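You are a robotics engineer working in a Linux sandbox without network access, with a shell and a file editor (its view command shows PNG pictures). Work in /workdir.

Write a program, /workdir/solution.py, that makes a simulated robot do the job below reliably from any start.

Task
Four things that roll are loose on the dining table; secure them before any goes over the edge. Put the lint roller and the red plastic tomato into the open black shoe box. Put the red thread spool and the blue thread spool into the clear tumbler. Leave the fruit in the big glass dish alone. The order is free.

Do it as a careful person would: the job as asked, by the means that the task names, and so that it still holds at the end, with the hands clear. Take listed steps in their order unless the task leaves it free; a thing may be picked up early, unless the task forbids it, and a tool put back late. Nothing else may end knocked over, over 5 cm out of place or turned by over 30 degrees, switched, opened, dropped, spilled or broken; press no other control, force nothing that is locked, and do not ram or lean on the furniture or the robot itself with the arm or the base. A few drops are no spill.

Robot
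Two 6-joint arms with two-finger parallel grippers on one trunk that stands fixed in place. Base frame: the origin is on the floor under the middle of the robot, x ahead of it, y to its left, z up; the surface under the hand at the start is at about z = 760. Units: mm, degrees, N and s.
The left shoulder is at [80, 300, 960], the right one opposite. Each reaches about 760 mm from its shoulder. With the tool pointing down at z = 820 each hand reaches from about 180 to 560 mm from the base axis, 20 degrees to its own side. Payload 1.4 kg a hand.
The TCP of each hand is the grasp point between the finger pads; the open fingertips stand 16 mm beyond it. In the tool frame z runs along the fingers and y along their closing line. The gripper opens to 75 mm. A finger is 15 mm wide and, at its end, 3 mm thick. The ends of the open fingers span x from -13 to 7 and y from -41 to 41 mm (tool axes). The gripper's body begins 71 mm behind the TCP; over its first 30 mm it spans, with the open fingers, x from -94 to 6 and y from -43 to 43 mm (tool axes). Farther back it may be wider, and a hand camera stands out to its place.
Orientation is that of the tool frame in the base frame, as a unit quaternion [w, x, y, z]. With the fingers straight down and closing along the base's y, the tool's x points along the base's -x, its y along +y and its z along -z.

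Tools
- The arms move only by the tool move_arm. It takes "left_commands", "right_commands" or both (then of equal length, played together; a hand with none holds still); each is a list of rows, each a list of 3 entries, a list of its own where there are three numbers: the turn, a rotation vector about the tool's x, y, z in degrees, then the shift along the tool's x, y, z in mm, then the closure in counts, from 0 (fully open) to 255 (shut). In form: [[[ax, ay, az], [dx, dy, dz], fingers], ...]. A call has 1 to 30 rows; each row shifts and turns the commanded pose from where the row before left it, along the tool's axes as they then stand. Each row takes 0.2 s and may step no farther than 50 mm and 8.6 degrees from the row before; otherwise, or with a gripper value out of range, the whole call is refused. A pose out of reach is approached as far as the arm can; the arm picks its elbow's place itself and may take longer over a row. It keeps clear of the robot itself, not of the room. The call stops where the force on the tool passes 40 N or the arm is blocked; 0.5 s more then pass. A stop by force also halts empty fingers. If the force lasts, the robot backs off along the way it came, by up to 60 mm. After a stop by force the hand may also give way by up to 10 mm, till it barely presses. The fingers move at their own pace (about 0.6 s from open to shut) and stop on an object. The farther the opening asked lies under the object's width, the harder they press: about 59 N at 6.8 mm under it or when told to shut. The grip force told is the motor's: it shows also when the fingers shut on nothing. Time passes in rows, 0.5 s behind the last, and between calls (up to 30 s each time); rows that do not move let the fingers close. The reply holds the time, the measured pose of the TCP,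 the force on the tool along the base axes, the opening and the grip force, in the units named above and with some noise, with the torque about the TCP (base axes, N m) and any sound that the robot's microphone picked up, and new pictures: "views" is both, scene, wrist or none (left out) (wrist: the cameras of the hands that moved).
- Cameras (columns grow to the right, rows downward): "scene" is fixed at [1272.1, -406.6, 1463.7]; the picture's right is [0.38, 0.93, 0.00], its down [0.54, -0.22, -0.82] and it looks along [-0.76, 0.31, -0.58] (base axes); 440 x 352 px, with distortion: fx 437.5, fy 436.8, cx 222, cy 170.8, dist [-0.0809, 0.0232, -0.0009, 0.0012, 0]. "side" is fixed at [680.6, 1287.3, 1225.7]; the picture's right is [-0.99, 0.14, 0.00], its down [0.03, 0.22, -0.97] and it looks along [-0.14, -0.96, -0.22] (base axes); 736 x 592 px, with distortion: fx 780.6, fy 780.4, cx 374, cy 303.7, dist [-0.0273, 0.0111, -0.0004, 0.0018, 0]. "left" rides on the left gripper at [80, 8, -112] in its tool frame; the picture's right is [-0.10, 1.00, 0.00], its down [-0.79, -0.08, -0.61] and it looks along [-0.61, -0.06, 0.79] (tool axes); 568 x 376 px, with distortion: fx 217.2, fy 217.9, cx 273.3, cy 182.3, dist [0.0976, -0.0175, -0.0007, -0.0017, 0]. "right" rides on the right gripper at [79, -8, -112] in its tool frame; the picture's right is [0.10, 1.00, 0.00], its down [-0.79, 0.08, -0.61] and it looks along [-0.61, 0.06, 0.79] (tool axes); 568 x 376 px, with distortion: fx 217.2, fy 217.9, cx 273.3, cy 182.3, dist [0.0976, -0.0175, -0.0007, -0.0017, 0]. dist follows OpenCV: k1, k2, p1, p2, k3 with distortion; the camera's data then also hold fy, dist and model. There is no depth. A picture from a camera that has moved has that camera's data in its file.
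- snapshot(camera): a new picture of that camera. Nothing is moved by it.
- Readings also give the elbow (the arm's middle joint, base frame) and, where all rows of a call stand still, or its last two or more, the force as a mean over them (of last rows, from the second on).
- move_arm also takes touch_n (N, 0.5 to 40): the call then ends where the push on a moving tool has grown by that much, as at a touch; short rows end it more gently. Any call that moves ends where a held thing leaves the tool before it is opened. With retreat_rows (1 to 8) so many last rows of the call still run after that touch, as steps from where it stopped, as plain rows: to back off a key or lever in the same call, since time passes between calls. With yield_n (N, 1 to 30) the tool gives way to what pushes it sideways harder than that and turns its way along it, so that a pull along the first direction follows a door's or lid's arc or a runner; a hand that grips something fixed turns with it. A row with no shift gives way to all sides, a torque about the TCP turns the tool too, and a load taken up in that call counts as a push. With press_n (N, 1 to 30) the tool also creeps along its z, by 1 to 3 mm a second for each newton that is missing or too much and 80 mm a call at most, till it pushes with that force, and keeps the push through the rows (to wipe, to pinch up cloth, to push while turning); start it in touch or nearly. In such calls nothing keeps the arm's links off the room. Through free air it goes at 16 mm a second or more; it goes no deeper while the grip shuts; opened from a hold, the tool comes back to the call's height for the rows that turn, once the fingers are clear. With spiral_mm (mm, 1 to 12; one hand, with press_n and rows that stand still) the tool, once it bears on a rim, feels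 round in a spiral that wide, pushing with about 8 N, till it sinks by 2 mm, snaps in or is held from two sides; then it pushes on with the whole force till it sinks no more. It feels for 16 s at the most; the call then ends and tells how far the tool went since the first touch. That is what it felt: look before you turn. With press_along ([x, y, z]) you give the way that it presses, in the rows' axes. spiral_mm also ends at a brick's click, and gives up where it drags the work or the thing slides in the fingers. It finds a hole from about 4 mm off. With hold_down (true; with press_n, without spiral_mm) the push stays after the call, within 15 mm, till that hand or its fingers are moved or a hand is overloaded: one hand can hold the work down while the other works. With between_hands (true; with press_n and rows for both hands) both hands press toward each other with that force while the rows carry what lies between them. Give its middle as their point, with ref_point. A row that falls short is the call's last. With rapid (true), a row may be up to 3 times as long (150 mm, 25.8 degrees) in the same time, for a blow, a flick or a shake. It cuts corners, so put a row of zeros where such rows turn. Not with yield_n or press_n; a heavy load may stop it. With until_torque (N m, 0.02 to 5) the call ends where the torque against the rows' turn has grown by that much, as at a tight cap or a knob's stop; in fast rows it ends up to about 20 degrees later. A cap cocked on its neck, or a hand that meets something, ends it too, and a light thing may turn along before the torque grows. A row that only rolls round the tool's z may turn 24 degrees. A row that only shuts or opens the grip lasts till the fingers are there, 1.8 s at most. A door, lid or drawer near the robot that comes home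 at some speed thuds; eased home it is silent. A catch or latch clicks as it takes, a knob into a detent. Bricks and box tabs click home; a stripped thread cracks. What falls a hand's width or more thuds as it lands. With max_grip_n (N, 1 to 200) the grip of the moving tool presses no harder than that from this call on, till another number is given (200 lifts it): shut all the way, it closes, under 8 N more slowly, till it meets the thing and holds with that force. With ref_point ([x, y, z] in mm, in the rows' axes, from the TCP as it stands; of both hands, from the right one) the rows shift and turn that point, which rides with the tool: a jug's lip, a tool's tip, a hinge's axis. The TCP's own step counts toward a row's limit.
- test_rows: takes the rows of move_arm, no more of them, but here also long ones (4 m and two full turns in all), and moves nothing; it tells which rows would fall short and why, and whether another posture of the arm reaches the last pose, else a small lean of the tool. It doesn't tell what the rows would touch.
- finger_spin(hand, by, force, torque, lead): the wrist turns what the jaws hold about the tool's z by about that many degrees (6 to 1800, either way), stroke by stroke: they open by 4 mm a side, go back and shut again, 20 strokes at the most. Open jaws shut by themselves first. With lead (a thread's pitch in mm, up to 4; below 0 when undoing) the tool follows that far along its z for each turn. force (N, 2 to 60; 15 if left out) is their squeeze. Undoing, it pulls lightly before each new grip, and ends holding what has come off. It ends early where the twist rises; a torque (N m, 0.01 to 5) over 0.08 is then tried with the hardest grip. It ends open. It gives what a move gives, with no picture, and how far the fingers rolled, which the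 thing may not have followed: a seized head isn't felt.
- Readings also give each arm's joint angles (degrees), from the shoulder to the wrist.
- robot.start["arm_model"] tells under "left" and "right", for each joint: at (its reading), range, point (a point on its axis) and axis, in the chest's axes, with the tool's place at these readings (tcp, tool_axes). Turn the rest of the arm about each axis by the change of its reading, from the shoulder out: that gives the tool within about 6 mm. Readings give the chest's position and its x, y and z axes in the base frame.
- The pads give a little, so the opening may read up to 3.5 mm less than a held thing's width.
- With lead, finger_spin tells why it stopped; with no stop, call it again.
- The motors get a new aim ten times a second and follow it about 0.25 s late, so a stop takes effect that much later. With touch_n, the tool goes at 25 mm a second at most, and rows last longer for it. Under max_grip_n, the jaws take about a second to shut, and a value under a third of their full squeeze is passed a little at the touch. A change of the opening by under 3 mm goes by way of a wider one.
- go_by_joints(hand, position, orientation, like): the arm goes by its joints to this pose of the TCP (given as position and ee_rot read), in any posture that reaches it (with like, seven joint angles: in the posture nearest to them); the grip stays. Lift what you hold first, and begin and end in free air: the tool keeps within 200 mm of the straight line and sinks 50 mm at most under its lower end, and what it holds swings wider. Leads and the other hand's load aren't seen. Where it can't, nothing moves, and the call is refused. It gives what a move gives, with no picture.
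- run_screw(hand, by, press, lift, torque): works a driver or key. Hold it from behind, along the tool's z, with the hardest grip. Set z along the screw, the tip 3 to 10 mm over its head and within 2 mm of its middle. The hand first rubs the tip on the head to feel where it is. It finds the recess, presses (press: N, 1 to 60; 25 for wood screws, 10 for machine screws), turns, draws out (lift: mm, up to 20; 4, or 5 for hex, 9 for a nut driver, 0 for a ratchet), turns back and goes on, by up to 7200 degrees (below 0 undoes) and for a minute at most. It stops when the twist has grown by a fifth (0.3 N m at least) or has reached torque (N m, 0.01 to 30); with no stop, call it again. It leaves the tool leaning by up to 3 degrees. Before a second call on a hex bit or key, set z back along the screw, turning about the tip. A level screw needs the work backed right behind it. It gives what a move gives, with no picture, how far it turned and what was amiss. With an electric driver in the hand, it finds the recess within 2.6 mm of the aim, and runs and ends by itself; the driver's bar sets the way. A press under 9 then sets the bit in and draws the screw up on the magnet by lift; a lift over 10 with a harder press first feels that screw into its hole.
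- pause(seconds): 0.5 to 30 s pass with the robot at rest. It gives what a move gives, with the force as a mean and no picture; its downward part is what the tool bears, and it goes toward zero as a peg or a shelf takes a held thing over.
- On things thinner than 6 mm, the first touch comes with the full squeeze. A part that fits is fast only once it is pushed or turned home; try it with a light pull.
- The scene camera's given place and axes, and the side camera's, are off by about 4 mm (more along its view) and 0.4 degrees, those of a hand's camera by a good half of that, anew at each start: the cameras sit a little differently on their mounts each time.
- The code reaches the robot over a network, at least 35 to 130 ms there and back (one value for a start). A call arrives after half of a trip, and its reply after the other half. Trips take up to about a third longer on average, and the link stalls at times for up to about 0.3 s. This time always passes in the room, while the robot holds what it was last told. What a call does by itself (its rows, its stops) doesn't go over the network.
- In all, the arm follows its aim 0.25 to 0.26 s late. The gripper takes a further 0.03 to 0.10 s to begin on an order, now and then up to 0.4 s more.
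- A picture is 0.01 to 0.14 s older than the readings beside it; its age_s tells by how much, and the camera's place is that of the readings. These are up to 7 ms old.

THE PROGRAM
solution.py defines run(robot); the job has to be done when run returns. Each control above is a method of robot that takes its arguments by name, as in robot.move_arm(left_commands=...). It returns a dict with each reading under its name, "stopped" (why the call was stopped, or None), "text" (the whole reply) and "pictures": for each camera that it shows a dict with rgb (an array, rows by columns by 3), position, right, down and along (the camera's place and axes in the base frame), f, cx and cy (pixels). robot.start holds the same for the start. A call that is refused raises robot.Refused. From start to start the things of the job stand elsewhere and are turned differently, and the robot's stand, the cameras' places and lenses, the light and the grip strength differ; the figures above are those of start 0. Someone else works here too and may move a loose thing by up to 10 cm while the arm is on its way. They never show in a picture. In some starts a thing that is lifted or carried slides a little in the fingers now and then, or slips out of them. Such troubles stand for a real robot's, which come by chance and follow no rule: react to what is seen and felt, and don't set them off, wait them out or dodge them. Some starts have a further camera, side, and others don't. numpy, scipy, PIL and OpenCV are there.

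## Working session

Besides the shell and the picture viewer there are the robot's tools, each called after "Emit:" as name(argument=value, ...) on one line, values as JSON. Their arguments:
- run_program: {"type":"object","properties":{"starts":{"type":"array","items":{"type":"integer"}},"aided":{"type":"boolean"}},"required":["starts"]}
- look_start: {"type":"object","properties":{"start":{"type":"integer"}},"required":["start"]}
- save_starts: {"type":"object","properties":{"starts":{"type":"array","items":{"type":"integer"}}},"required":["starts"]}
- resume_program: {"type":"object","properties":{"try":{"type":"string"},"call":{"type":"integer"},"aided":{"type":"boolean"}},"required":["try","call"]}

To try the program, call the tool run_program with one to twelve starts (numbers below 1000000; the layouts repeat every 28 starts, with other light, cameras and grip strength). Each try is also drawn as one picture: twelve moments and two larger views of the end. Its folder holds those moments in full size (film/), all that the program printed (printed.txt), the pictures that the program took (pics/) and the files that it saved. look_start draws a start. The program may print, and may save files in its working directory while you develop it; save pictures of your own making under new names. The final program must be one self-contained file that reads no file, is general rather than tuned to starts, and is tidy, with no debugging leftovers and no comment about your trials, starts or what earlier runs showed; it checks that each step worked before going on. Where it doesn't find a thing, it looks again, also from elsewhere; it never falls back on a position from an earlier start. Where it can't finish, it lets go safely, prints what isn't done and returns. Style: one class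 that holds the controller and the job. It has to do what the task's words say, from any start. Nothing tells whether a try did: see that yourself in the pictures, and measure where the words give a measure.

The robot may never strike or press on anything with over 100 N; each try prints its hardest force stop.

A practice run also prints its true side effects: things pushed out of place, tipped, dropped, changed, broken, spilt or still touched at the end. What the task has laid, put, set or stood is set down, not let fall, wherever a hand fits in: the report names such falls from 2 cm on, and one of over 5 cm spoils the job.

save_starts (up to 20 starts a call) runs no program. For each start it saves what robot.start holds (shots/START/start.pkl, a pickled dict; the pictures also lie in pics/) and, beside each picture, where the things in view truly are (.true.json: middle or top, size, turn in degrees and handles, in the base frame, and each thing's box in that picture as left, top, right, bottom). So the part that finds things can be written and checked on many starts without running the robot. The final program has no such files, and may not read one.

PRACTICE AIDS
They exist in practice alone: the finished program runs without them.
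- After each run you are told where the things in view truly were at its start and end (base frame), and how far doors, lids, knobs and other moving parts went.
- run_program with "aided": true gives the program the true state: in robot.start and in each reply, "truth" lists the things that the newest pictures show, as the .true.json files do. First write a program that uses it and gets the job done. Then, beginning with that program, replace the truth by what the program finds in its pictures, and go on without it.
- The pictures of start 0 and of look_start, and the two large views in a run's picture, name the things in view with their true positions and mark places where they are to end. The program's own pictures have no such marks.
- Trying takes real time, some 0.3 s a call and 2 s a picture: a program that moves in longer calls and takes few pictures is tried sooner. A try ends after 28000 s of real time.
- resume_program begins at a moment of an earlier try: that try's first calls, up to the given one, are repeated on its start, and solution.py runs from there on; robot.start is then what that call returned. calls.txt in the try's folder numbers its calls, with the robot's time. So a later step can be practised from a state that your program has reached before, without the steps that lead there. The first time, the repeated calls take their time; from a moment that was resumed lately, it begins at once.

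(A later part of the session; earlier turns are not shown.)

View /workdir/dev/m1.png

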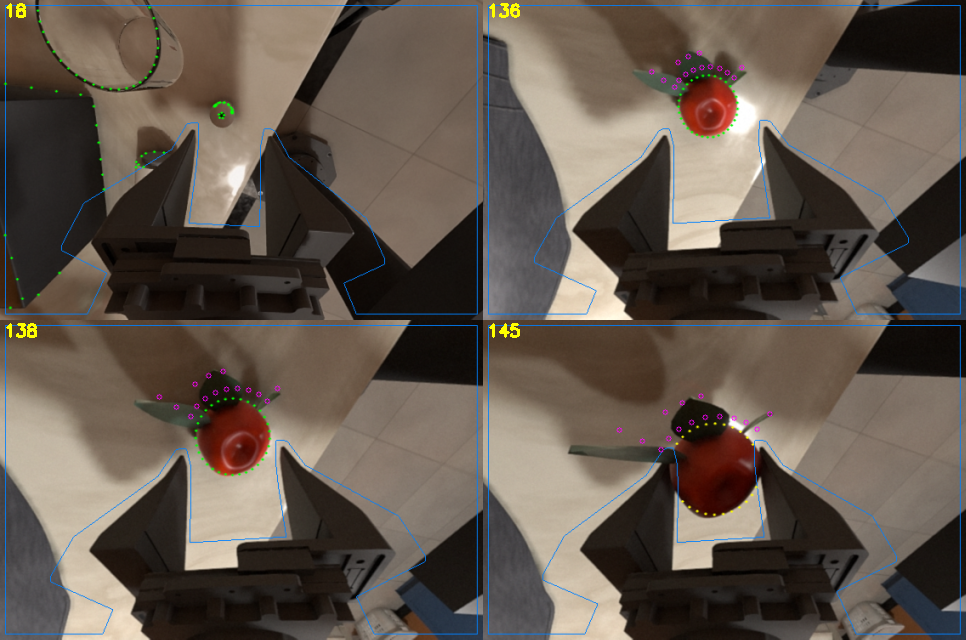

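```bash
cd /workdir; wc -l src/*.py; cat src/a_head.py
```

```text
  338 src/a_head.py
  480 src/b_vision.py
  407 src/c_plan.py
  341 src/d_job.py
 1566 total
"""Put the lint roller and the tomato into the shoe box and both spools into the tumbler.

Things are found by fitting their outlines to the pictures. One Kalman filter holds their
places together with the errors of the cameras and of the arms' joint readings. Grasps, places
and paths are searched against a sphere model of the arm, and every step is checked by sight
or by the grip before the next one. Units are mm and degrees; a pose is a 4 x 4 matrix.
"""
from functools import partial
from types import SimpleNamespace

import cv2
import numpy as np
from scipy.spatial.transform import Rotation

TABLE = 760.0
HOME_OF = {"lint roller": "shoe box", "tomato": "shoe box",
           "red spool": "tumbler", "blue spool": "tumbler"}
THINGS = ("shoe box", "tumbler", *HOME_OF)
WORK_AREA = np.array([[300.0, -540.0], [900.0, 580.0]])
BOX = np.array([155.5, 95.5, 116.0])
TUMBLER_RADIUS, TUMBLER_HEIGHT = 38.2, 91.5
TOMATO_RADIUS = 34.8
FLOOR = {"shoe box": 2.0, "tumbler": 11.5}

SHOULDER = {"left": np.array([60.0, 300.0, 960.0]), "right": np.array([60.0, -300.0, 960.0])}
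SHOULDER_OFFSET, ELBOW_STRAIGHT = 20.0, 13.76
LINKS = np.array([264.0, 252.3, 73.8])
WRIST_TO_TCP = np.array([43.6, 0.0, 166.6])
JOINT_RANGE = np.array([[-100, -60, 36, -84, -80, -112], [100, 105, 160, 84, 80, 112]], float)
JOINT_LAG = np.array([0.23, 0.8, 0.45, 0.33, 0.3, 0.26])
JOINT_GIVE = np.array([0.0, 0.05, 0.065, 0.27, 0.27, 0.27])
STRAIGHTEST_ELBOW = 31.0
FULL_OPENING = 75.0
OTHER = {"left": "right", "right": "left"}
PARKED = {"left": np.array([22.0, 0, 92, 72, 0, 0]), "right": np.array([-8.0, 0, 92, 72, 0, 0])}
FAST, CARRY, SLOW = 40.0, 30.0, 14.0
GOOD_COST, WORST_COST = 12.0, 90.0
MOST_TRIES, MOST_STEPS = 12, 60

# Standard deviations: joint offsets that last, those that come and go, and camera mounts.
OFFSET_SD = np.array([0.8, 0.8, 1.0, 2.0, 2.0, 3.0])
PLAY_SD = np.array([0.15, 0.25, 0.3, 0.4, 0.4, 0.4])
MOUNT_SD = {"scene": [4, 4, 7, 0.4, 0.4, 0.4], "left": [1.5, 1.5, 2, 0.3, 0.3, 0.3],
            "right": [1.5, 1.5, 2, 0.3, 0.3, 0.3]}

UNKNOWN_SD = np.array([40, 40, 1.5, 0.5, 0.5, 25])
LOOSE_SD = np.array([30, 30, 12, 20, 20, 25])
NUDGED_SD = np.array([3, 3, 0.3, 0.1, 0.1, 1])

X_AXIS, Y_AXIS, Z_AXIS = np.eye(3)
DARK, STEP, RED, BLUE, LINE, GREY = range(6)


def unit(v):
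    return v / np.maximum(np.linalg.norm(v, axis=-1, keepdims=True), 1e-9)


def dot(a, b):
    return np.einsum("...i,...i->...", a, b)


def turn(axis, degrees):
    """Poses that only turn about the axis with that number."""
    angle = np.radians(degrees)
    i, j = (axis + 1) % 3, (axis + 2) % 3
    pose = np.tile(np.eye(4), np.shape(angle) + (1, 1))
    pose[..., i, i] = pose[..., j, j] = np.cos(angle)
    pose[..., j, i] = np.sin(angle)
    pose[..., i, j] = -pose[..., j, i]
    return pose


def shift(offset):
    pose = np.tile(np.eye(4), np.shape(offset)[:-1] + (1, 1))
    pose[..., :3, 3] = offset
    return pose


def inverse(pose):
    return np.linalg.inv(pose)


def origin(pose):
    return pose[..., :3, 3]


def apply(pose, points):
    return points @ np.swapaxes(pose[..., :3, :3], -1, -2) + pose[..., None, :3, 3]


def nudge(pose, twist):
    """The pose shifted by twist[:3] and turned about its own origin by twist[3:]."""
    rotation = Rotation.from_rotvec(twist[..., 3:].reshape(-1, 3), degrees=True).as_matrix()
    result = shift(origin(pose) + twist[..., :3])
    result[..., :3, :3] = rotation.reshape(twist.shape[:-1] + (3, 3)) @ pose[..., :3, :3]
    return result


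def difference(pose, start):
    """The twist that nudges start to pose."""
    rotation = pose[..., :3, :3] @ np.swapaxes(start[..., :3, :3], -1, -2)
    vector = Rotation.from_matrix(rotation.reshape(-1, 3, 3)).as_rotvec(degrees=True)
    return np.concatenate([origin(pose) - origin(start), vector.reshape(rotation.shape[:-1])], -1)


FINGERS_DOWN = turn(1, 180.0)


def forward(hand, q):
    """The tool's pose, and the places of elbow, wrist pitch joint and wrist, at joints q."""
    slope = 90 - np.cumsum(q[..., 1:4], -1) + [0, ELBOW_STRAIGHT, 0]
    out = SHOULDER_OFFSET + np.cumsum(LINKS * np.cos(np.radians(slope)), -1)
    up = np.cumsum(LINKS * np.sin(np.radians(slope)), -1)
    base = shift(SHOULDER[hand]) @ turn(2, q[..., 0])
    joints = np.stack([out, 0 * out, up], -1)
    wrist = base @ shift(joints[..., 2, :]) @ turn(1, -90 - slope[..., 2]) @ turn(0, q[..., 4])
    return wrist @ FINGERS_DOWN @ turn(2, q[..., 5]) @ shift(WRIST_TO_TCP), apply(base, joints)


def joints_for(hand, tool):
    """Joints for a tool pose; out of reach, the elbow's angle goes on falling below straight."""
    wrist = origin(tool @ shift(-WRIST_TO_TCP)) - SHOULDER[hand]
    heading = np.degrees(np.arctan2(wrist[..., 1], wrist[..., 0]))
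    local = turn(2, -heading) @ tool
    slope = np.arctan2(local[..., 0, 2], -local[..., 2, 2]) - np.pi / 2
    lean = np.degrees(np.arcsin(np.clip(local[..., 1, 2], -1, 1)))
    out = np.hypot(wrist[..., 0], wrist[..., 1]) - SHOULDER_OFFSET - LINKS[2] * np.cos(slope)
    up = wrist[..., 2] - LINKS[2] * np.sin(slope)
    cosine = (out ** 2 + up ** 2 - LINKS[0] ** 2 - LINKS[1] ** 2) / (2 * LINKS[0] * LINKS[1])
    bend = np.arccos(np.clip(cosine, -1, 1))
    raised = np.arctan2(up, out) + np.arctan2(LINKS[1] * np.sin(bend),
                                              LINKS[0] + LINKS[1] * np.cos(bend))
    shoulder, slope = 90 - np.degrees(raised), np.degrees(slope)
    elbow = np.degrees(bend) + ELBOW_STRAIGHT
    roll = FINGERS_DOWN @ turn(0, -lean) @ turn(1, 90 + slope) @ local
    return np.stack([heading, shoulder, elbow - 100 * np.maximum(cosine - 1, 0),
                     90 - slope - shoulder - elbow, lean,
                     np.degrees(np.arctan2(roll[..., 1, 0], roll[..., 0, 0]))], -1)


def edge(points, tangent, outward, kind, faces=0.0, also_faces=0.0):
    """Rows for a sharp edge that shows while both given normals face the eye."""
    columns = [points, tangent, outward, faces, also_faces, kind]
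    return np.stack([np.broadcast_to(c, points.shape) for c in columns], 1)


def straight_edge(start, end, count, *rest):
    fractions = (np.arange(count)[:, None] + 0.5) / count
    return edge(start + fractions * (end - start), unit(end - start), *rest)


def circle(count):
    angle = 2 * np.pi * np.arange(count) / count
    return np.stack([np.cos(angle), np.sin(angle), 0 * angle], 1)


def round_edge(z, radius, count, *rest):
    return edge(circle(count) * radius + z * Z_AXIS, np.cross(Z_AXIS, circle(count)), *rest)


def flank(start, end, count, kind):
    """Rows of z, radius, slope and kind along a turned surface between two (z, radius) pairs."""
    span = np.subtract(end, start)
    return [[*(start + span * (i + 0.5) / count), span[1] / span[0], kind] for i in range(count)]


def box_outline():
    edges = []
    for side in range(4):
        out = turn(2, 90.0 * side)[:3, 0]
        along, top = np.cross(Z_AXIS, out), BOX[2] * Z_AXIS
        first, last = (out - along) * BOX, (out + along) * BOX
        count = 12 if side % 2 else 8
        edges += [straight_edge(first + top - out, last + top - out, count, Z_AXIS, DARK, out),
                  straight_edge(first + top, last + top, count, Z_AXIS, DARK, -out),
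                  straight_edge(first, last, count, -Z_AXIS, DARK, out),
                  straight_edge(first, first + top, 5, -along, DARK, out, along),
                  straight_edge(last, last + top, 5, along, DARK, out, -along)]
    return SimpleNamespace(edges=np.vstack(edges), flanks=[], blur=0.004)


def tumbler_outline():
    rim = round_edge(TUMBLER_HEIGHT, TUMBLER_RADIUS, 40, circle(40), LINE)
    return SimpleNamespace(edges=rim, flanks=[], blur=0.008)


def spool_outline(colour):
    edges = []
    for end in (1, -1):
        axis = end * Z_AXIS
        edges += [round_edge(17.5 * end, 13.8, 14, axis, DARK, circle(14), axis),
                  round_edge(16.0 * end, 12.4, 14, axis, colour, circle(14), -axis),
                  round_edge(21.5 * end, 3.0, 5, circle(5), DARK, axis)]
    return SimpleNamespace(edges=np.vstack(edges), blur=0.02,
                           flanks=flank((-14, 12.4), (11, 12.4), 7, colour))


def roller_outline():
    edges = []
    for end in (1, -1):
        axis = end * Z_AXIS
        edges += [round_edge(51 + 50 * end, 25, 18, axis, STEP, circle(18)),
                  round_edge(51 + 56 * end, 19.5, 10, circle(10), GREY, axis, -circle(10))]
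    flanks = (flank((4, 25), (98, 25), 9, STEP) + flank((-60, 11), (-14, 9), 4, GREY)
              + flank((-98, 10.5), (-60, 11), 4, GREY) + flank((-108, 5), (-101, 10), 2, GREY))
    return SimpleNamespace(edges=np.vstack(edges), flanks=flanks, blur=0.012)


def finger_outline(opening):
    inner = np.array([[-1, -0.4, 13], [-8.4, -0.2, 8], [-16, 0, 0.5], [-25.4, 0, -13], [-30, 0, -21]])
    outer = np.array([[8, 2.4, 4], [8, 3.9, -6], [8, 6.5, -18], [8, 10.6, -28], [8, 16.2, -41]])
    edges = []
    for side in (1, -1):
        for line, outward in ((inner, -side * Y_AXIS), (outer, side * Y_AXIS)):
            line = (line + Y_AXIS * opening / 2) * [1, side, 1]
            edges += [straight_edge(a, b, 2, outward, DARK) for a, b in zip(line, line[1:])]
        tip = np.array([[6, side * (opening / 2 + 1.2), 13.6]] * 4)
        edges.append(edge(tip, Y_AXIS, Z_AXIS, DARK))
    return SimpleNamespace(edges=np.vstack(edges), flanks=[], blur=0.003)


OUTLINES = {"shoe box": box_outline(), "tumbler": tumbler_outline(),
            "lint roller": roller_outline(), "tomato": SimpleNamespace(blur=0.03),
            "red spool": spool_outline(RED), "blue spool": spool_outline(BLUE)}


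def outline_from(shape, eye, stride):
    """Points of a shape's outline for each eye, with outward normals, kinds and visibility."""
    eye = eye[:, None].astype(np.float32)
    if shape is OUTLINES["tomato"]:
        across = unit(np.cross(eye, [0.6, 0.8, 0.01]))
        ring = circle(32)[:, :1] * across + circle(32)[:, 1:2] * unit(np.cross(eye, across))
        sine = np.minimum(TOMATO_RADIUS / np.linalg.norm(eye, axis=-1, keepdims=True), 1)
        normal = ring * np.sqrt(1 - sine ** 2) + unit(eye) * sine
        return normal * TOMATO_RADIUS, normal, np.full(32, RED), np.ones(normal.shape[:2], bool)
    edges = shape.edges[::stride].astype(np.float32)
    point, tangent, outward, faces, also_faces, kind = edges.swapaxes(0, 1)
    sight = eye - point
    normal = unit(np.cross(tangent, sight))
    normal *= np.sign(dot(normal, outward))[..., None]
    shows = (dot(sight, faces) >= 0) & (dot(sight, also_faces) >= 0)
    parts = [(point + 0 * sight, normal, kind[:, 0], shows)]
    for side in (1, -1) if shape.flanks else ():
        z, radius, slope, kind = np.float32(shape.flanks[::stride]).T
        cosine = (radius + slope * (eye[..., 2] - z)) / (np.hypot(eye[..., 0], eye[..., 1]) + 1e-6)
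        angle = np.arctan2(eye[..., 1], eye[..., 0]) + side * np.arccos(np.clip(cosine, -1, 1))
        x, y = np.cos(angle), np.sin(angle)
        parts.append((np.stack([x * radius, y * radius, z + 0 * x], -1),
                      unit(np.stack([x, y, 0 * x - slope], -1)), kind, np.abs(cosine) < 1))
    point, normal, kind, shows = zip(*parts)
    return np.hstack(point), np.hstack(normal), np.hstack(kind).astype(int), np.hstack(shows)


def beads(start, end, count):
    """A row of spheres (x, y, z, radius)."""
    return np.linspace(start, end, count)


BODIES = {"lint roller": np.vstack([beads((0, 0, 16, 25), (0, 0, 86, 25), 5),
                                    beads((0, 0, -98, 11), (0, 0, -12, 11), 7)]),
          "tomato": np.array([[0, 0, 0, TOMATO_RADIUS]]),
          "red spool": beads((0, 0, -9, 14), (0, 0, 9, 14), 3),
          "blue spool": beads((0, 0, -9, 14), (0, 0, 9, 14), 3)}

# How a thing can rest: its turn, the height of its origin, and the headings to be told apart.
UPRIGHT, LYING = np.eye(4), turn(1, 90.0)
SPOOL_RESTS = [(UPRIGHT, 21.5, [0]), (LYING, 14.0, np.arange(0, 180, 15))]
RESTS = {"shoe box": [(UPRIGHT, 0.0, np.arange(0, 180, 4))], "tumbler": [(UPRIGHT, 0.0, [0])],
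         "lint roller": [(LYING, 25.0, np.arange(0, 360, 6))], "tomato": [(UPRIGHT, 32.0, [0])],
         "red spool": SPOOL_RESTS, "blue spool": SPOOL_RESTS}

# For the search: its step, how many spots it tries, and the point that shows the thing's colour.
SEARCH = {"shoe box": (14, 400, (0, 0, BOX[2])), "tumbler": (4, 50000, (0, 0, TUMBLER_HEIGHT)),
          "lint roller": (6, 2500, (0, 0, -60)), "tomato": (4, 1500, (0, 0, 0)),
          "red spool": (4, 500, (0, 0, 0)), "blue spool": (4, 500, (0, 0, 0))}
# The merit of a fit that tells against a thing, confirms it, finds it anew, and ends a search.
MISSING, FAIR, FOUND, SURE = 0.35, 0.48, 0.6, 0.72

# For the grip: the readings that mean a hold, the openings on the way in and for letting go,
# and the weight.
SPOOL_GRIP = SimpleNamespace(least=21, most=33, before=56, after=36, weight=0.0)
GRIPS = {"lint roller": SimpleNamespace(least=43, most=54, before=75, after=66, weight=1.0),
         "tomato": SimpleNamespace(least=56, most=73.5, before=75, after=75, weight=0.25),
         "red spool": SPOOL_GRIP, "blue spool": SPOOL_GRIP}
PAD_CENTRE = np.array([-3.0, 0.0, 3.0])
GRASP_STEP = np.array([20.0, 10, 8, 3, 12, 20, 6])
RELEASE_STEP = np.array([20.0, 10, 10, 18, 14, 10, 20, 20, 6, 15])
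MOVE_STEP = np.append(GRASP_STEP, RELEASE_STEP)

FINGER = np.array([[5, 1.5, 13, 2], [-3, 1.5, 12, 2], [5, 2, 3, 2.5], [-11, 2, 3, 2.5],
                   [5, 2.5, -7, 3], [-19, 2.5, -7, 3], [4, 3.5, -18, 4], [-26, 3, -19, 3.5],
                   [2, 6, -30, 6.5], [-17, 5, -30, 5.5], [-33, 4, -31, 4.5], [0, 9, -43, 9],
                   [-22, 8, -45, 8], [-43, 5, -45, 6], [-2, 12, -57, 12], [-30, 11, -58, 11],
                   [-56, 7, -59, 8], [-76, 7, -68, 8]])
HAND = np.vstack([*(beads((-81, y, -84, 15), (-8, y, -84, 15), 4) for y in (-31, 0, 31)),
                  beads((-44, 0, -112, 31), (-44, 0, -167, 32), 3),
                  beads((0, 0, -121, 9), (60, 0, -121, 9), 5), beads((87, -8, -121, 16), (87, 8, -121, 16), 2)])


def hand_spheres(opening):
    finger = FINGER + [0, opening / 2, 0, 0]
    return np.vstack([finger, finger * [1, -1, 1, 1], HAND])


def crowding(gap):
    """The cost of passing an obstacle at this distance."""
    return (3 * (np.maximum(24 - gap, 0) / 24) ** 2 + 0.14 * np.maximum(10 - gap, 0) ** 2
            + 10 * np.maximum(3 - gap, 0))


def strain(q):
    """The cost of joints near or beyond their limits."""
    room = np.minimum(q - JOINT_RANGE[0], JOINT_RANGE[1] - q)
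    return (0.4 * (np.maximum(8 - room, 0) / 8) ** 2 + 3 * np.maximum(-room, 0)).sum(-1)


def between(stops, counts):
    """Points on the straight pieces between stops (last axis but one), so many to each piece."""
    weights = [np.eye(len(counts) + 1)[:1]]
    for i, count in enumerate(counts):
        weights.append(np.linspace(*np.eye(len(counts) + 1)[i:i + 2], count + 1)[1:])
    return np.vstack(weights) @ stops


def hand_blocks(opening):
    """Corners of the convex pieces of the gripper that its own camera sees."""
    finger = np.array([[8, 0, 16], [8, 3, 14], [-6, 0, 13], [-18, 0, -1], [-60, 0, -56],
                       [8, 0, -70], [8, 7, -18]]) + Y_AXIS * opening / 2
    root = np.array([[8, 0, -18], [8, 7, -18], [8, 21, -48], [10, 30, -60], [10, 27, -76],
                     [8, 0, -86], [-60, 0, -70]]) + Y_AXIS * opening / 2
    body = np.array([[x, y, z] for x in (-90, 0) for y in (-42, 42) for z in (-61, -125)])
    return [finger, finger * [1, -1, 1], root, root * [1, -1, 1], body]


class Hitch(Exception):
    """A step did not work out."""
```

```bash
cd /workdir; cat src/b_vision.py
```

```text
class Job:
    """The controller and the job."""

    def __init__(self, robot):
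        self.robot = robot
        self.reading = robot.start
        self.random = np.random.default_rng(0)
        self.white = {}
        self.place = {}
        self.last_known = {}
        self.tries = dict.fromkeys(THINGS, 0)
        self.finger_checks = dict.fromkeys(SHOULDER, 0)
        self.way_out = None
        self.leaves = np.zeros((0, 4))
        self.held = None
        self.sightings = {name: [] for name in THINGS}
        self.leaf_view = 0.0
        self.command = {hand: self.read_tool(hand) for hand in SHOULDER}
        self.mount = {hand: inverse(self.command[hand]) @ self.given_pose(robot.start["pictures"][hand])
                      for hand in SHOULDER}
        self.closure = dict.fromkeys(SHOULDER, 0)
        self.opening = dict.fromkeys(SHOULDER, FULL_OPENING)
        spreads = {**{name: np.ones(6) for name in THINGS}, **MOUNT_SD,
                   **{(hand, "offset"): OFFSET_SD for hand in SHOULDER},
                   **{(hand, "play"): PLAY_SD for hand in SHOULDER}}
        self.slot = {key: slice(6 * i, 6 * i + 6) for i, key in enumerate(spreads)}
        self.covariance = np.diag(np.concatenate(list(spreads.values())) ** 2)
        self.state = np.zeros(len(self.covariance))

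    # Estimates

    def read_tool(self, hand):
        w, x, y, z = self.reading[hand + "_ee_rot"]
        pose = shift(np.array(self.reading[hand + "_position"], float))
        pose[:3, :3] = Rotation.from_quat([x, y, z, w]).as_matrix()
        return pose

    def joint_error(self, hand, state):
        return state[..., self.slot[hand, "offset"]] + state[..., self.slot[hand, "play"]]

    def joints(self, hand):
        """The joints as they truly stand."""
        return joints_for(hand, self.read_tool(hand)) + self.joint_error(hand, self.state)

    def tool(self, hand):
        return forward(hand, self.joints(hand))[0]

    def camera(self, view, state):
        pose = view.given @ nudge(np.eye(4), state[..., self.slot[view.name]])
        if view.name in SHOULDER:
            q = joints_for(view.name, view.tool) + self.joint_error(view.name, state)
            pose = forward(view.name, q)[0] @ inverse(view.tool) @ pose
        return pose

    def let_play(self, hand, travel):
        """Forget part of a hand's passing error after it has moved that far."""
        slot, kept = self.slot[hand, "play"], np.exp(-travel / 250)
        self.state[slot] *= kept
        self.covariance[slot] *= kept
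        self.covariance[:, slot] *= kept
        self.covariance[slot, slot] += np.diag(PLAY_SD ** 2) * (1 - kept ** 2)

    def put(self, name, pose, spread):
        """Begin a thing's estimate afresh; a container takes its contents along."""
        for content in self.contents(name):
            self.place[content] = shift(origin(pose - self.place[name])) @ self.place[content]
            self.loosen(content, LOOSE_SD)
        if name == "tomato":
            self.leaf_view = 0.0
        slot = self.slot[name]
        self.place[name], self.sightings[name] = pose, []
        self.covariance[slot] = self.covariance[:, slot] = 0
        self.covariance[slot, slot] = np.diag(np.square(spread))

    def loosen(self, name, spread):
        """Allow for a thing having been nudged."""
        self.covariance[self.slot[name], self.slot[name]] += np.diag(np.square(spread))

    def middle(self, name):
        return origin(self.place[name]) + {"shoe box": BOX[2], "tumbler": 70}.get(name, 0) * Z_AXIS

    def is_home(self, name):
        return name in self.place and self.contains(HOME_OF[name], self.place[name])

    def contents(self, container):
        return [name for name, home in HOME_OF.items() if home == container and self.is_home(name)]

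    def contains(self, container, pose):
        if container not in self.place:
            return False
        x, y, _ = origin(inverse(self.place[container]) @ pose)
        if container == "tumbler":
            return np.hypot(x, y) < TUMBLER_RADIUS
        return abs(x) < BOX[0] and abs(y) < BOX[1]

    def freedom(self, name, pose):
        """How far a thing that was newly found may be from a plain resting pose."""
        if name in HOME_OF and self.contains(HOME_OF[name], pose):
            return LOOSE_SD if HOME_OF[name] == "tumbler" else LOOSE_SD * [1, 1, 0.5, 0.3, 0.3, 1]
        return UNKNOWN_SD * [1, 1, 2 if name == "tomato" else 1, 1, 1, 1]

    def expect(self, view, name, pose):
        """The prior of a pose as this view shows it, and how it depends on the state."""
        probes = np.eye(len(self.state)) * 0.01
        back = self.camera(view, self.state) @ inverse(self.camera(view, self.state + probes))
        own = probes[:, self.slot[name]] if name in THINGS else np.zeros((len(probes), 6))
        jacobian = difference(back @ nudge(pose, own), pose).T / 0.01
        if name not in THINGS:
            jacobian[:, :self.slot[view.name].start] = jacobian[:, self.slot[view.name].stop:] = 0
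        return SimpleNamespace(pose=pose, jacobian=jacobian,
                               covariance=jacobian @ self.covariance @ jacobian.T)

    def fuse(self, prior, fit):
        gain = self.covariance @ prior.jacobian.T @ np.linalg.inv(fit.before)
        self.state += gain @ fit.change
        self.covariance -= gain @ (fit.before - fit.after) @ gain.T
        for name in self.place:
            self.place[name] = nudge(self.place[name], self.state[self.slot[name]])
        self.state[:6 * len(THINGS)] = 0

    # Pictures

    @staticmethod
    def given_pose(picture):
        pose = shift(np.array(picture["position"], float))
        axes = np.stack([picture["right"], picture["down"], picture["along"]], 1)
        pose[:3, :3] = Rotation.from_matrix(axes).as_matrix()
        return pose

    def view_of(self, name, picture):
        """A picture made ready for measuring: balanced to the table, with the gripper masked."""
        view = SimpleNamespace(name=name, picture=picture, given=self.given_pose(picture),
                               f=picture["f"], free=np.zeros(picture["rgb"].shape[:2], np.uint8))
        view.free[3:-3, 3:-3] = 1
        if name in SHOULDER:
            view.tool = self.read_tool(name)
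        view.pose = self.camera(view, self.state)
        for block in hand_blocks(self.reading[name + "_gripper_width"]) if name in SHOULDER else ():
            pixels = self.project(view, apply(self.tool(name), block))
            cv2.fillConvexPoly(view.free, cv2.convexHull(pixels.astype(np.int32)), 0)
        view.free = cv2.erode(view.free, np.ones((7, 7), np.uint8))
        rgb = cv2.GaussianBlur(picture["rgb"].astype(np.float32), (0, 0), 0.6)
        if name not in self.white:
            spots = self.grid(np.array([[400, -500], [850, 500]]), 10, TABLE)
            colours = self.sample(rgb, self.project(view, spots[self.in_picture(view, spots)]))
            bright = colours[colours.sum(1) >= np.median(colours.sum(1))]
            self.white[name] = np.median(bright, 0) + 1
        r, g, b = np.moveaxis(rgb / self.white[name], -1, 0)
        view.light = (r + g + b) / 3
        view.red = r - g - 0.8 * np.maximum(g - b, 0)
        view.blue = b - r
        view.green = g - r
        view.features = np.dstack([view.light, view.red, view.blue])
        return view

    @staticmethod
    def grid(area, step, z):
        axes = [np.arange(low, high, step) for low, high in area.T]
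        return np.stack(np.meshgrid(*axes, z), -1).reshape(-1, 3).astype(float)

    @staticmethod
    def project(view, points):
        pose, lens = view.pose.astype(np.float32), view.picture
        local = (points.astype(np.float32) - origin(pose)) @ pose[:3, :3]
        depth = np.maximum(local[..., 2], 1.0)
        x, y = local[..., 0] / depth, local[..., 1] / depth
        k1, k2, p1, p2, _ = np.float32(lens["dist"])
        r2 = np.minimum(x * x + y * y, 3 if view.name in SHOULDER else 1.5)
        scale = 1 + r2 * (k1 + k2 * r2) + np.clip(2 * p1 * y + 2 * p2 * x, -0.02, 0.02)
        return np.stack([lens["cx"] + lens["f"] * (x * scale + p2 * r2),
                         lens["cy"] + lens["fy"] * (y * scale + p1 * r2)], -1)

    @staticmethod
    def sample(image, pixels):
        flat = pixels.reshape(-1, 2).astype(np.float32)
        rows = np.resize(flat, (len(flat) // 256 + 1, 256, 2))
        values = cv2.remap(image, rows, None, cv2.INTER_LINEAR, borderMode=cv2.BORDER_REPLICATE)
        values = values.reshape((-1,) + image.shape[2:])[:len(flat)]
        return values.reshape(pixels.shape[:-1] + image.shape[2:])

    def in_picture(self, view, points):
        ahead = (points - origin(view.pose)) @ view.pose[:3, 2] > 20
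        return ahead & (self.sample(view.free, self.project(view, points)) > 0)

    def behind_box(self, eye, points):
        """Whether a wall of the box stands between the eye and the points."""
        hidden = np.zeros((points - eye).shape[:-1], bool)
        if "shoe box" in self.place:
            box = self.place["shoe box"]
            points, eye = (points - origin(box)) @ box[:3, :3], (eye - origin(box)) @ box[:3, :3]
            sight = eye - points + 1e-6
            for axis in (0, 1):
                for wall in (BOX[axis], -BOX[axis]):
                    part = (wall - points[..., axis]) / sight[..., axis]
                    across = points[..., 1 - axis] + part * sight[..., 1 - axis]
                    hidden |= ((part > 0) & (part < 1) & (np.abs(across) < BOX[1 - axis] + 3)
                               & (points[..., 2] + part * sight[..., 2] < BOX[2] + 3))
        return hidden

    @staticmethod
    def behind_spheres(eye, points, spheres):
        length = np.linalg.norm(eye - points, axis=-1)[..., None]
        sight = (eye - points) / length
        offset = spheres[:, :3] - points[..., None, :]
        along = dot(offset, sight[..., None, :])
        miss = dot(offset, offset) - along ** 2
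        return ((miss < spheres[:, 3] ** 2) & (along > 3) & (along < length)).any(-1)

    def body(self, name, pose):
        spheres = np.vstack([BODIES[name], self.leaves]) if name == "tomato" else BODIES[name]
        return np.column_stack([apply(pose, spheres[:, :3]), spheres[:, 3]])

    def arm_spheres(self, hand, q, carried):
        """Centres and radii of the spheres of the forearm and of those that ride with the tool."""
        tool, joints = forward(hand, q)
        mix = np.array([[1, 0, 0], [0.8, 0.2, 0], [0.6, 0.4, 0], [0.4, 0.6, 0], [0.2, 0.8, 0],
                        [0, 1, 0], [0, 0.5, 0.5]])
        centres = np.concatenate([apply(tool, carried[..., :3]), mix @ joints], -2)
        return centres, np.append(carried.reshape((-1,) + carried.shape[-2:])[0, :, 3], [36] * 7)

    def blockers(self, view, name):
        """Spheres of everything else that may hide a thing in this view."""
        spheres = [self.body(other, self.place[other]) + [0, 0, 0, 2] for other in HOME_OF
                   if other in self.place and other != name]
        for hand in SHOULDER:
            if hand != view.name:
                fingers = hand_spheres(self.opening[hand])
                centres, radii = self.arm_spheres(hand, self.joints(hand), fingers)
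                spheres.append(np.column_stack([centres, radii + 10]))
        if self.held and self.held.name != name:
            pose = self.tool(self.held.hand) @ self.held.pose
            spheres.append(self.body(self.held.name, pose) + [0, 0, 0, 4])
        return np.vstack(spheres)

    def outline(self, view, name, poses, stride=1):
        """World points and normals of an outline at these poses, which show, and their share."""
        eye = origin(view.pose)
        shape = OUTLINES.get(name) or finger_outline(self.reading[view.name + "_gripper_width"])
        local_eye = dot(np.swapaxes(poses[:, :3, :3], 1, 2), (eye - origin(poses))[:, None])
        points, normals, kinds, faces = outline_from(shape, local_eye, stride)
        poses = poses.astype(np.float32)
        points, normals = apply(poses, points), normals @ np.swapaxes(poses[:, :3, :3], 1, 2)
        shows = faces & self.in_picture(view, points) if name in THINGS else faces
        if name in THINGS[1:]:
            shows = shows & ~self.behind_box(eye.astype(np.float32), points)
        return points, normals, kinds, shows, faces

    def edge_strength(self, view, points, steps, kinds, count, gap):
        """Strength of the expected edges, 1 for a clear one, at up to count steps to each side."""
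        start = self.project(view, points)
        stride = self.project(view, points + steps) - start
        offsets = np.arange(-count - gap, count + gap + 1, dtype=np.float32)[:, None]
        profile = self.sample(view.features, start[..., None, :] + offsets * stride[..., None, :])
        light, half = profile[..., 0], (gap + 1) // 2
        size, level = 2 * count + 1, light[..., gap:gap + 2 * count + 1].mean(-1)[..., None] + 0.1
        rise = (profile[..., gap + half:gap + half + size, :]
                - profile[..., gap - half:gap - half + size, :])
        groove = np.minimum(light[..., :size], light[..., -size:]) - light[..., gap:gap + size]
        strengths = [rise[..., 0] / 0.13, np.abs(rise[..., 0]) / 0.09, -rise[..., 1] / 0.16,
                     -rise[..., 2] / 0.14, groove / 0.07,
                     np.maximum(rise[..., 0] - rise[..., 2], -2 * rise[..., 2]) / 0.15]
        return np.choose(kinds[:, None], strengths) / level

    def rate(self, view, name, poses, step):
        """A coarse mark for each pose: how much of its outline has an edge within two steps."""
        marks, stride = [], 3 if len(poses) > 2000 else 1
        for chunk in np.array_split(poses, len(poses) // 1000 + 1):
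            points, normals, kinds, shows, faces = self.outline(view, name, chunk, stride)
            pixel = np.linalg.norm(origin(chunk) - origin(view.pose), axis=-1) / view.f
            steps = normals * np.maximum(step, 1.2 * pixel).astype(np.float32)[:, None, None]
            strength = self.edge_strength(view, points, steps, kinds, 1, 1).max(-1)
            total = (np.clip(strength, 0, 1.5) * shows).sum(1)
            marks.append(total / (0.7 * shows.sum(1) + 0.3 * faces.sum(1)))
        return np.concatenate(marks)

    def fit(self, view, name, prior, pose):
        """Draw an outline from this pose onto the edges of the picture."""
        eye, blockers = origin(view.pose), self.blockers(view, name)
        sight = origin(pose) - eye
        blur = OUTLINES[name].blur if name in THINGS else 0.003
        before = prior.covariance + np.diag([0.3 + 1e-5 * sight @ sight] * 3
                                            + [(60 * blur) ** 2] * 3)
        before[:3, :3] += np.outer(sight, sight) * blur ** 2
        stiffness = np.linalg.inv(before)
        for count in (8, 6, 4, 3, 3):
            points, normals, kinds, shows, faces = self.outline(view, name, pose[None])
            shows = shows[0] & ~self.behind_spheres(eye, points[0], blockers)
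            if name == "lint roller":
                roll = self.body(name, pose)[:5] - [0, 0, 0, 2]
                faces = faces & ~self.behind_spheres(eye, points[0], roll)
                shows &= faces[0]
            if shows.sum() < 8:
                return None
            points, normals, kinds = points[0, shows], normals[0, shows], kinds[shows]
            step = np.maximum(0.6 * np.linalg.norm(points - eye, axis=1) / view.f, 0.6)
            strength = self.edge_strength(view, points, normals * step[:, None], kinds, count, 4)
            window = np.exp(-0.5 * (np.arange(-count, count + 1) / count) ** 2)
            peak = np.clip(np.argmax(strength * window, 1), 1, 2 * count - 1)
            left, top, right = (strength[np.arange(len(peak)), peak + i] for i in (-1, 0, 1))
            fine = np.clip(0.5 * (left - right) / np.minimum(left - 2 * top + right, -1e-6), -1, 1)
            offset = (peak - count + fine) * step
            tolerance = step + 25 * blur
            jacobian = np.hstack([normals, np.radians(np.cross(points - origin(pose), normals))])
            pull, move = stiffness @ difference(pose, prior.pose), np.zeros(6)
            for _ in range(4):
                miss = (offset - jacobian @ move) / tolerance
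                weight = np.clip(top - 0.2, 0, 1) / (1 + (2 * miss / count) ** 2) ** 2
                weighted = jacobian.T * weight / tolerance ** 2
                after = np.linalg.inv(weighted @ jacobian + stiffness)
                move = after @ (weighted @ offset - pull)
            pose = nudge(pose, move)
        change = difference(pose, prior.pose)
        found = np.clip(top, 0, 1) * np.exp(-0.5 * (miss / 1.2) ** 2)
        return SimpleNamespace(pose=pose, change=change, before=before, after=after,
                               quality=found.mean(), share=shows.sum() / faces.sum(),
                               surprise=change @ stiffness @ change)

    @staticmethod
    def merit(fit):
        return fit.quality * fit.share ** 0.3 - 0.004 * fit.surprise if fit else 0.0

    def leaders(self, view, name, poses, step, count):
        """The best rated of these poses that differ from each other."""
        for keep in (1500, 300) if len(poses) > 2000 else (300,):
            poses = poses[np.argsort(-self.rate(view, name, poses, step))[:keep]]
        chosen = []
        while len(poses) and len(chosen) < count:
            chosen.append(poses[0])
            apart = difference(poses, poses[0])
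            poses = poses[np.linalg.norm(apart * [1, 1, 1, 0.5, 0.5, 0.5], axis=1) > 3 * step]
        return chosen

    def track(self, view, name, prior):
        """The best fit of a thing about where it is expected."""
        twists = self.random.multivariate_normal(np.zeros(6), 1.5 * prior.covariance, 400)
        starts = [prior.pose] + self.leaders(view, name, nudge(prior.pose, twists), 2.5, 3)
        return max((self.fit(view, name, prior, pose) for pose in starts), key=self.merit)

    @staticmethod
    def colour_cue(view, name):
        """A picture that is 1 or more where the thing may be."""
        size = max(3, int(36 * view.f / abs(view.pose[2, 3] - TABLE)) | 1)
        level, near = view.light + 0.1, np.ones((max(5, size // 2 | 1),) * 2, np.uint8)
        if name == "shoe box":
            return cv2.blur(-view.blue / level, (3 * size, 3 * size)) / 0.05
        if name == "tumbler":
            return 1 + level
        if name == "lint roller":
            hue = cv2.blur(view.blue / level, (3, 3))
            ground = cv2.morphologyEx(hue, cv2.MORPH_OPEN, np.ones((size, size), np.uint8))
            return (hue - ground) / 0.03 * (hue > -0.18) * (view.light > 0.16)
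        colour = view.blue if name == "blue spool" else view.red
        least = 0.6 if name == "tomato" else 0.45 if view.name in SHOULDER else 0.22
        return cv2.dilate(colour / level, near) / least

    def roller_likeness(self, view, poses):
        """From 0 to 1: a grey handle that is bluer than its ground, in line with a pale roll."""
        line = apply(poses, np.outer([-90, -70, -50, -30, 25, 50, 75], Z_AXIS))
        side = 21 * unit(np.cross(poses[:, None, :3, 2], line[:, :4] - origin(view.pose)))
        points = np.hstack([line, line[:, :4] + side, line[:, :4] - side])
        light, red, blue = np.moveaxis(self.sample(view.features, self.project(view, points)), 2, 0)
        hue = blue / (light + 0.1)
        bluer = hue[:, :4] - np.minimum(hue[:, 7:11], hue[:, 11:])
        handle = np.min([(light[:, :4] - 0.1) / 0.12, (bluer + 0.02) / 0.12,
                         (hue[:, :4] + 0.22) / 0.14], 0)
        roll = np.minimum((light - 0.26) / 0.14, 2 - np.hypot(hue, 2 * red) / 0.2)[:, 4:7]
        shows = self.in_picture(view, line) & ~self.behind_box(origin(view.pose), line)
        marks = np.clip(np.hstack([handle, roll]), 0, 1) * shows
        return np.sort(marks[:, :4], 1)[:, 1:].mean(1) * np.sort(marks[:, 4:], 1)[:, 1:].mean(1)

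    def candidates(self, view, name, cue):
        """Resting poses within the area at which the picture has the thing's colour."""
        step, count, telling_point = SEARCH[name]
        poses = []
        for rest, height, headings in RESTS[name]:
            spots = self.grid(WORK_AREA, step, TABLE + height)
            probes = spots + apply(rest, np.array([telling_point])) * Z_AXIS
            value = self.sample(cue, self.project(view, probes)) * self.in_picture(view, probes)
            order = np.argsort(-value)[:count]
            turns = turn(2, np.array(headings, float)) @ rest @ shift(-np.array(telling_point))
            poses.append((shift(probes[order[value[order] >= 1]])[:, None] @ turns))
        if HOME_OF.get(name) == "tumbler" and "tumbler" in self.place:
            twists = self.random.uniform([-20, -20, 24, -100, -100, 0], [20, 20, 80, 100, 100, 0],
                                         (6000, 6))
            inside = nudge(self.place["tumbler"], twists)
            poses.append(inside[self.sample(cue, self.project(view, origin(inside))) >= 1])
        poses = np.vstack([group.reshape(-1, 4, 4) for group in poses])
        if name == "lint roller" and len(poses):
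            poses = poses[self.roller_likeness(view, poses) > 0.3]
        return poses

    def search(self, view, name):
        """The best fit of a thing anywhere in the area, and the resting pose that it came from."""
        cue = self.colour_cue(view, name)
        poses, best, start = self.candidates(view, name, cue), None, None
        for pose in self.leaders(view, name, poses, SEARCH[name][0] / 2, 10) if len(poses) else ():
            prior = self.expect(view, name, pose)
            prior.jacobian[:, self.slot[name]] = 0
            prior.covariance = (prior.jacobian @ self.covariance @ prior.jacobian.T
                                + np.diag(self.freedom(name, pose) ** 2))
            fit = self.fit(view, name, prior, pose)
            if fit and name == "lint roller":
                fit.quality *= min(1, 0.55 + self.roller_likeness(view, fit.pose[None])[0])
            if self.merit(fit) > self.merit(best):
                best, start = fit, pose
        return best, start

    def observe(self, view, name, wanted):
        """Measure a thing in a view, and search for it if it is in doubt. Gives the fit."""
        fit, missing = None, False
        if name in self.place:
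            prior = self.expect(view, name, self.place[name])
            fit = self.track(view, name, prior)
            missing = (fit and fit.quality < MISSING and self.is_plain(view, name, fit)
                       and not (name in HOME_OF and self.is_home(name)))
        if (wanted or missing or not self.is_sure(name)) and self.merit(fit) < SURE:
            found, start = self.search(view, name)
            if self.merit(found) > max(FOUND, self.merit(fit) + 0.08):
                fit = self.fit(view, name, prior, found.pose) if name in self.place else None
                if not fit or fit.surprise > 16 or fit.quality < found.quality - 0.1:
                    self.put(name, start, self.freedom(name, start))
                    prior = self.expect(view, name, start)
                    fit = self.fit(view, name, prior, found.pose)
        if self.merit(fit) < FAIR or fit.surprise > 25:
            if missing:
                self.sightings[name] = []
            return None
        self.fuse(prior, fit)
        view.pose = self.camera(view, self.state)
        self.sightings[name].append(SimpleNamespace(
            camera=view.name, eye=origin(view.pose), plain=self.is_plain(view, name, fit)))
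        if name == "tomato" and view.name in SHOULDER and fit.share > 0.8:
            self.observe_leaves(view, origin(fit.pose))
        return fit

    def is_plain(self, view, name, fit):
        """Whether a hand's camera has most of the thing in view, from near."""
        near = np.linalg.norm(self.middle(name) - origin(view.pose)) < 480
        return view.name in SHOULDER and near and fit.share > (0.4 if name == "shoe box" else 0.7)

    def is_sure(self, name):
        """Whether the thing was seen at its place from two sides, and once in plain view."""
        sightings = self.sightings[name] if name in self.place else []
        return (any(sighting.plain for sighting in sightings)
                and np.ptp([sighting.eye for sighting in sightings], axis=0).max() > 40)

    def observe_fingers(self, view):
        """Calibrate a hand's camera against the fingers that it sees."""
        prior = self.expect(view, "fingers", self.tool(view.name))
        fit = self.track(view, "fingers", prior)
        if self.merit(fit) > 0.5:
            self.fuse(prior, fit)
            view.pose = self.camera(view, self.state)

    def observe_held(self, view):
        """Measure how the held thing sits in the fingers."""
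        held, tool = self.held, self.tool(self.held.hand)
        axes = np.kron(np.eye(2), tool[:3, :3])
        for spread in ([4, 1, 4, 2, 6, 2], [12, 1.5, 12, 3, 20, 3]):
            prior = SimpleNamespace(pose=tool @ held.pose,
                                    covariance=axes @ np.diag(np.square(spread)) @ axes.T)
            fit = self.track(view, held.name, prior)
            if self.merit(fit) > FAIR - 0.05:
                held.pose = inverse(tool) @ fit.pose
                return

    def observe_leaves(self, view, centre):
        """Model the tomato's leaves as small spheres, from a view as steep as any before."""
        steepness = unit(origin(view.pose) - centre)[2]
        if steepness < self.leaf_view - 0.03:
            return
        self.leaf_view = max(self.leaf_view, steepness)
        spots = np.vstack([circle(30) * radius for radius in (43, 55, 68)]) + 12 * Z_AXIS
        green = (view.green > 0.12 * view.light) & (view.blue < view.green + 0.05)
        green = cv2.blur(np.float32(green | (view.light < 0.3) & (view.red < 0.02)), (5, 5))
        leaf = self.sample(green, self.project(view, spots + centre)) > 0.4
        leaf &= self.in_picture(view, spots + centre)
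        spots = spots[leaf] @ self.place["tomato"][:3, :3]
        self.leaves = np.column_stack([spots, np.full(len(spots), 6.0)])
```

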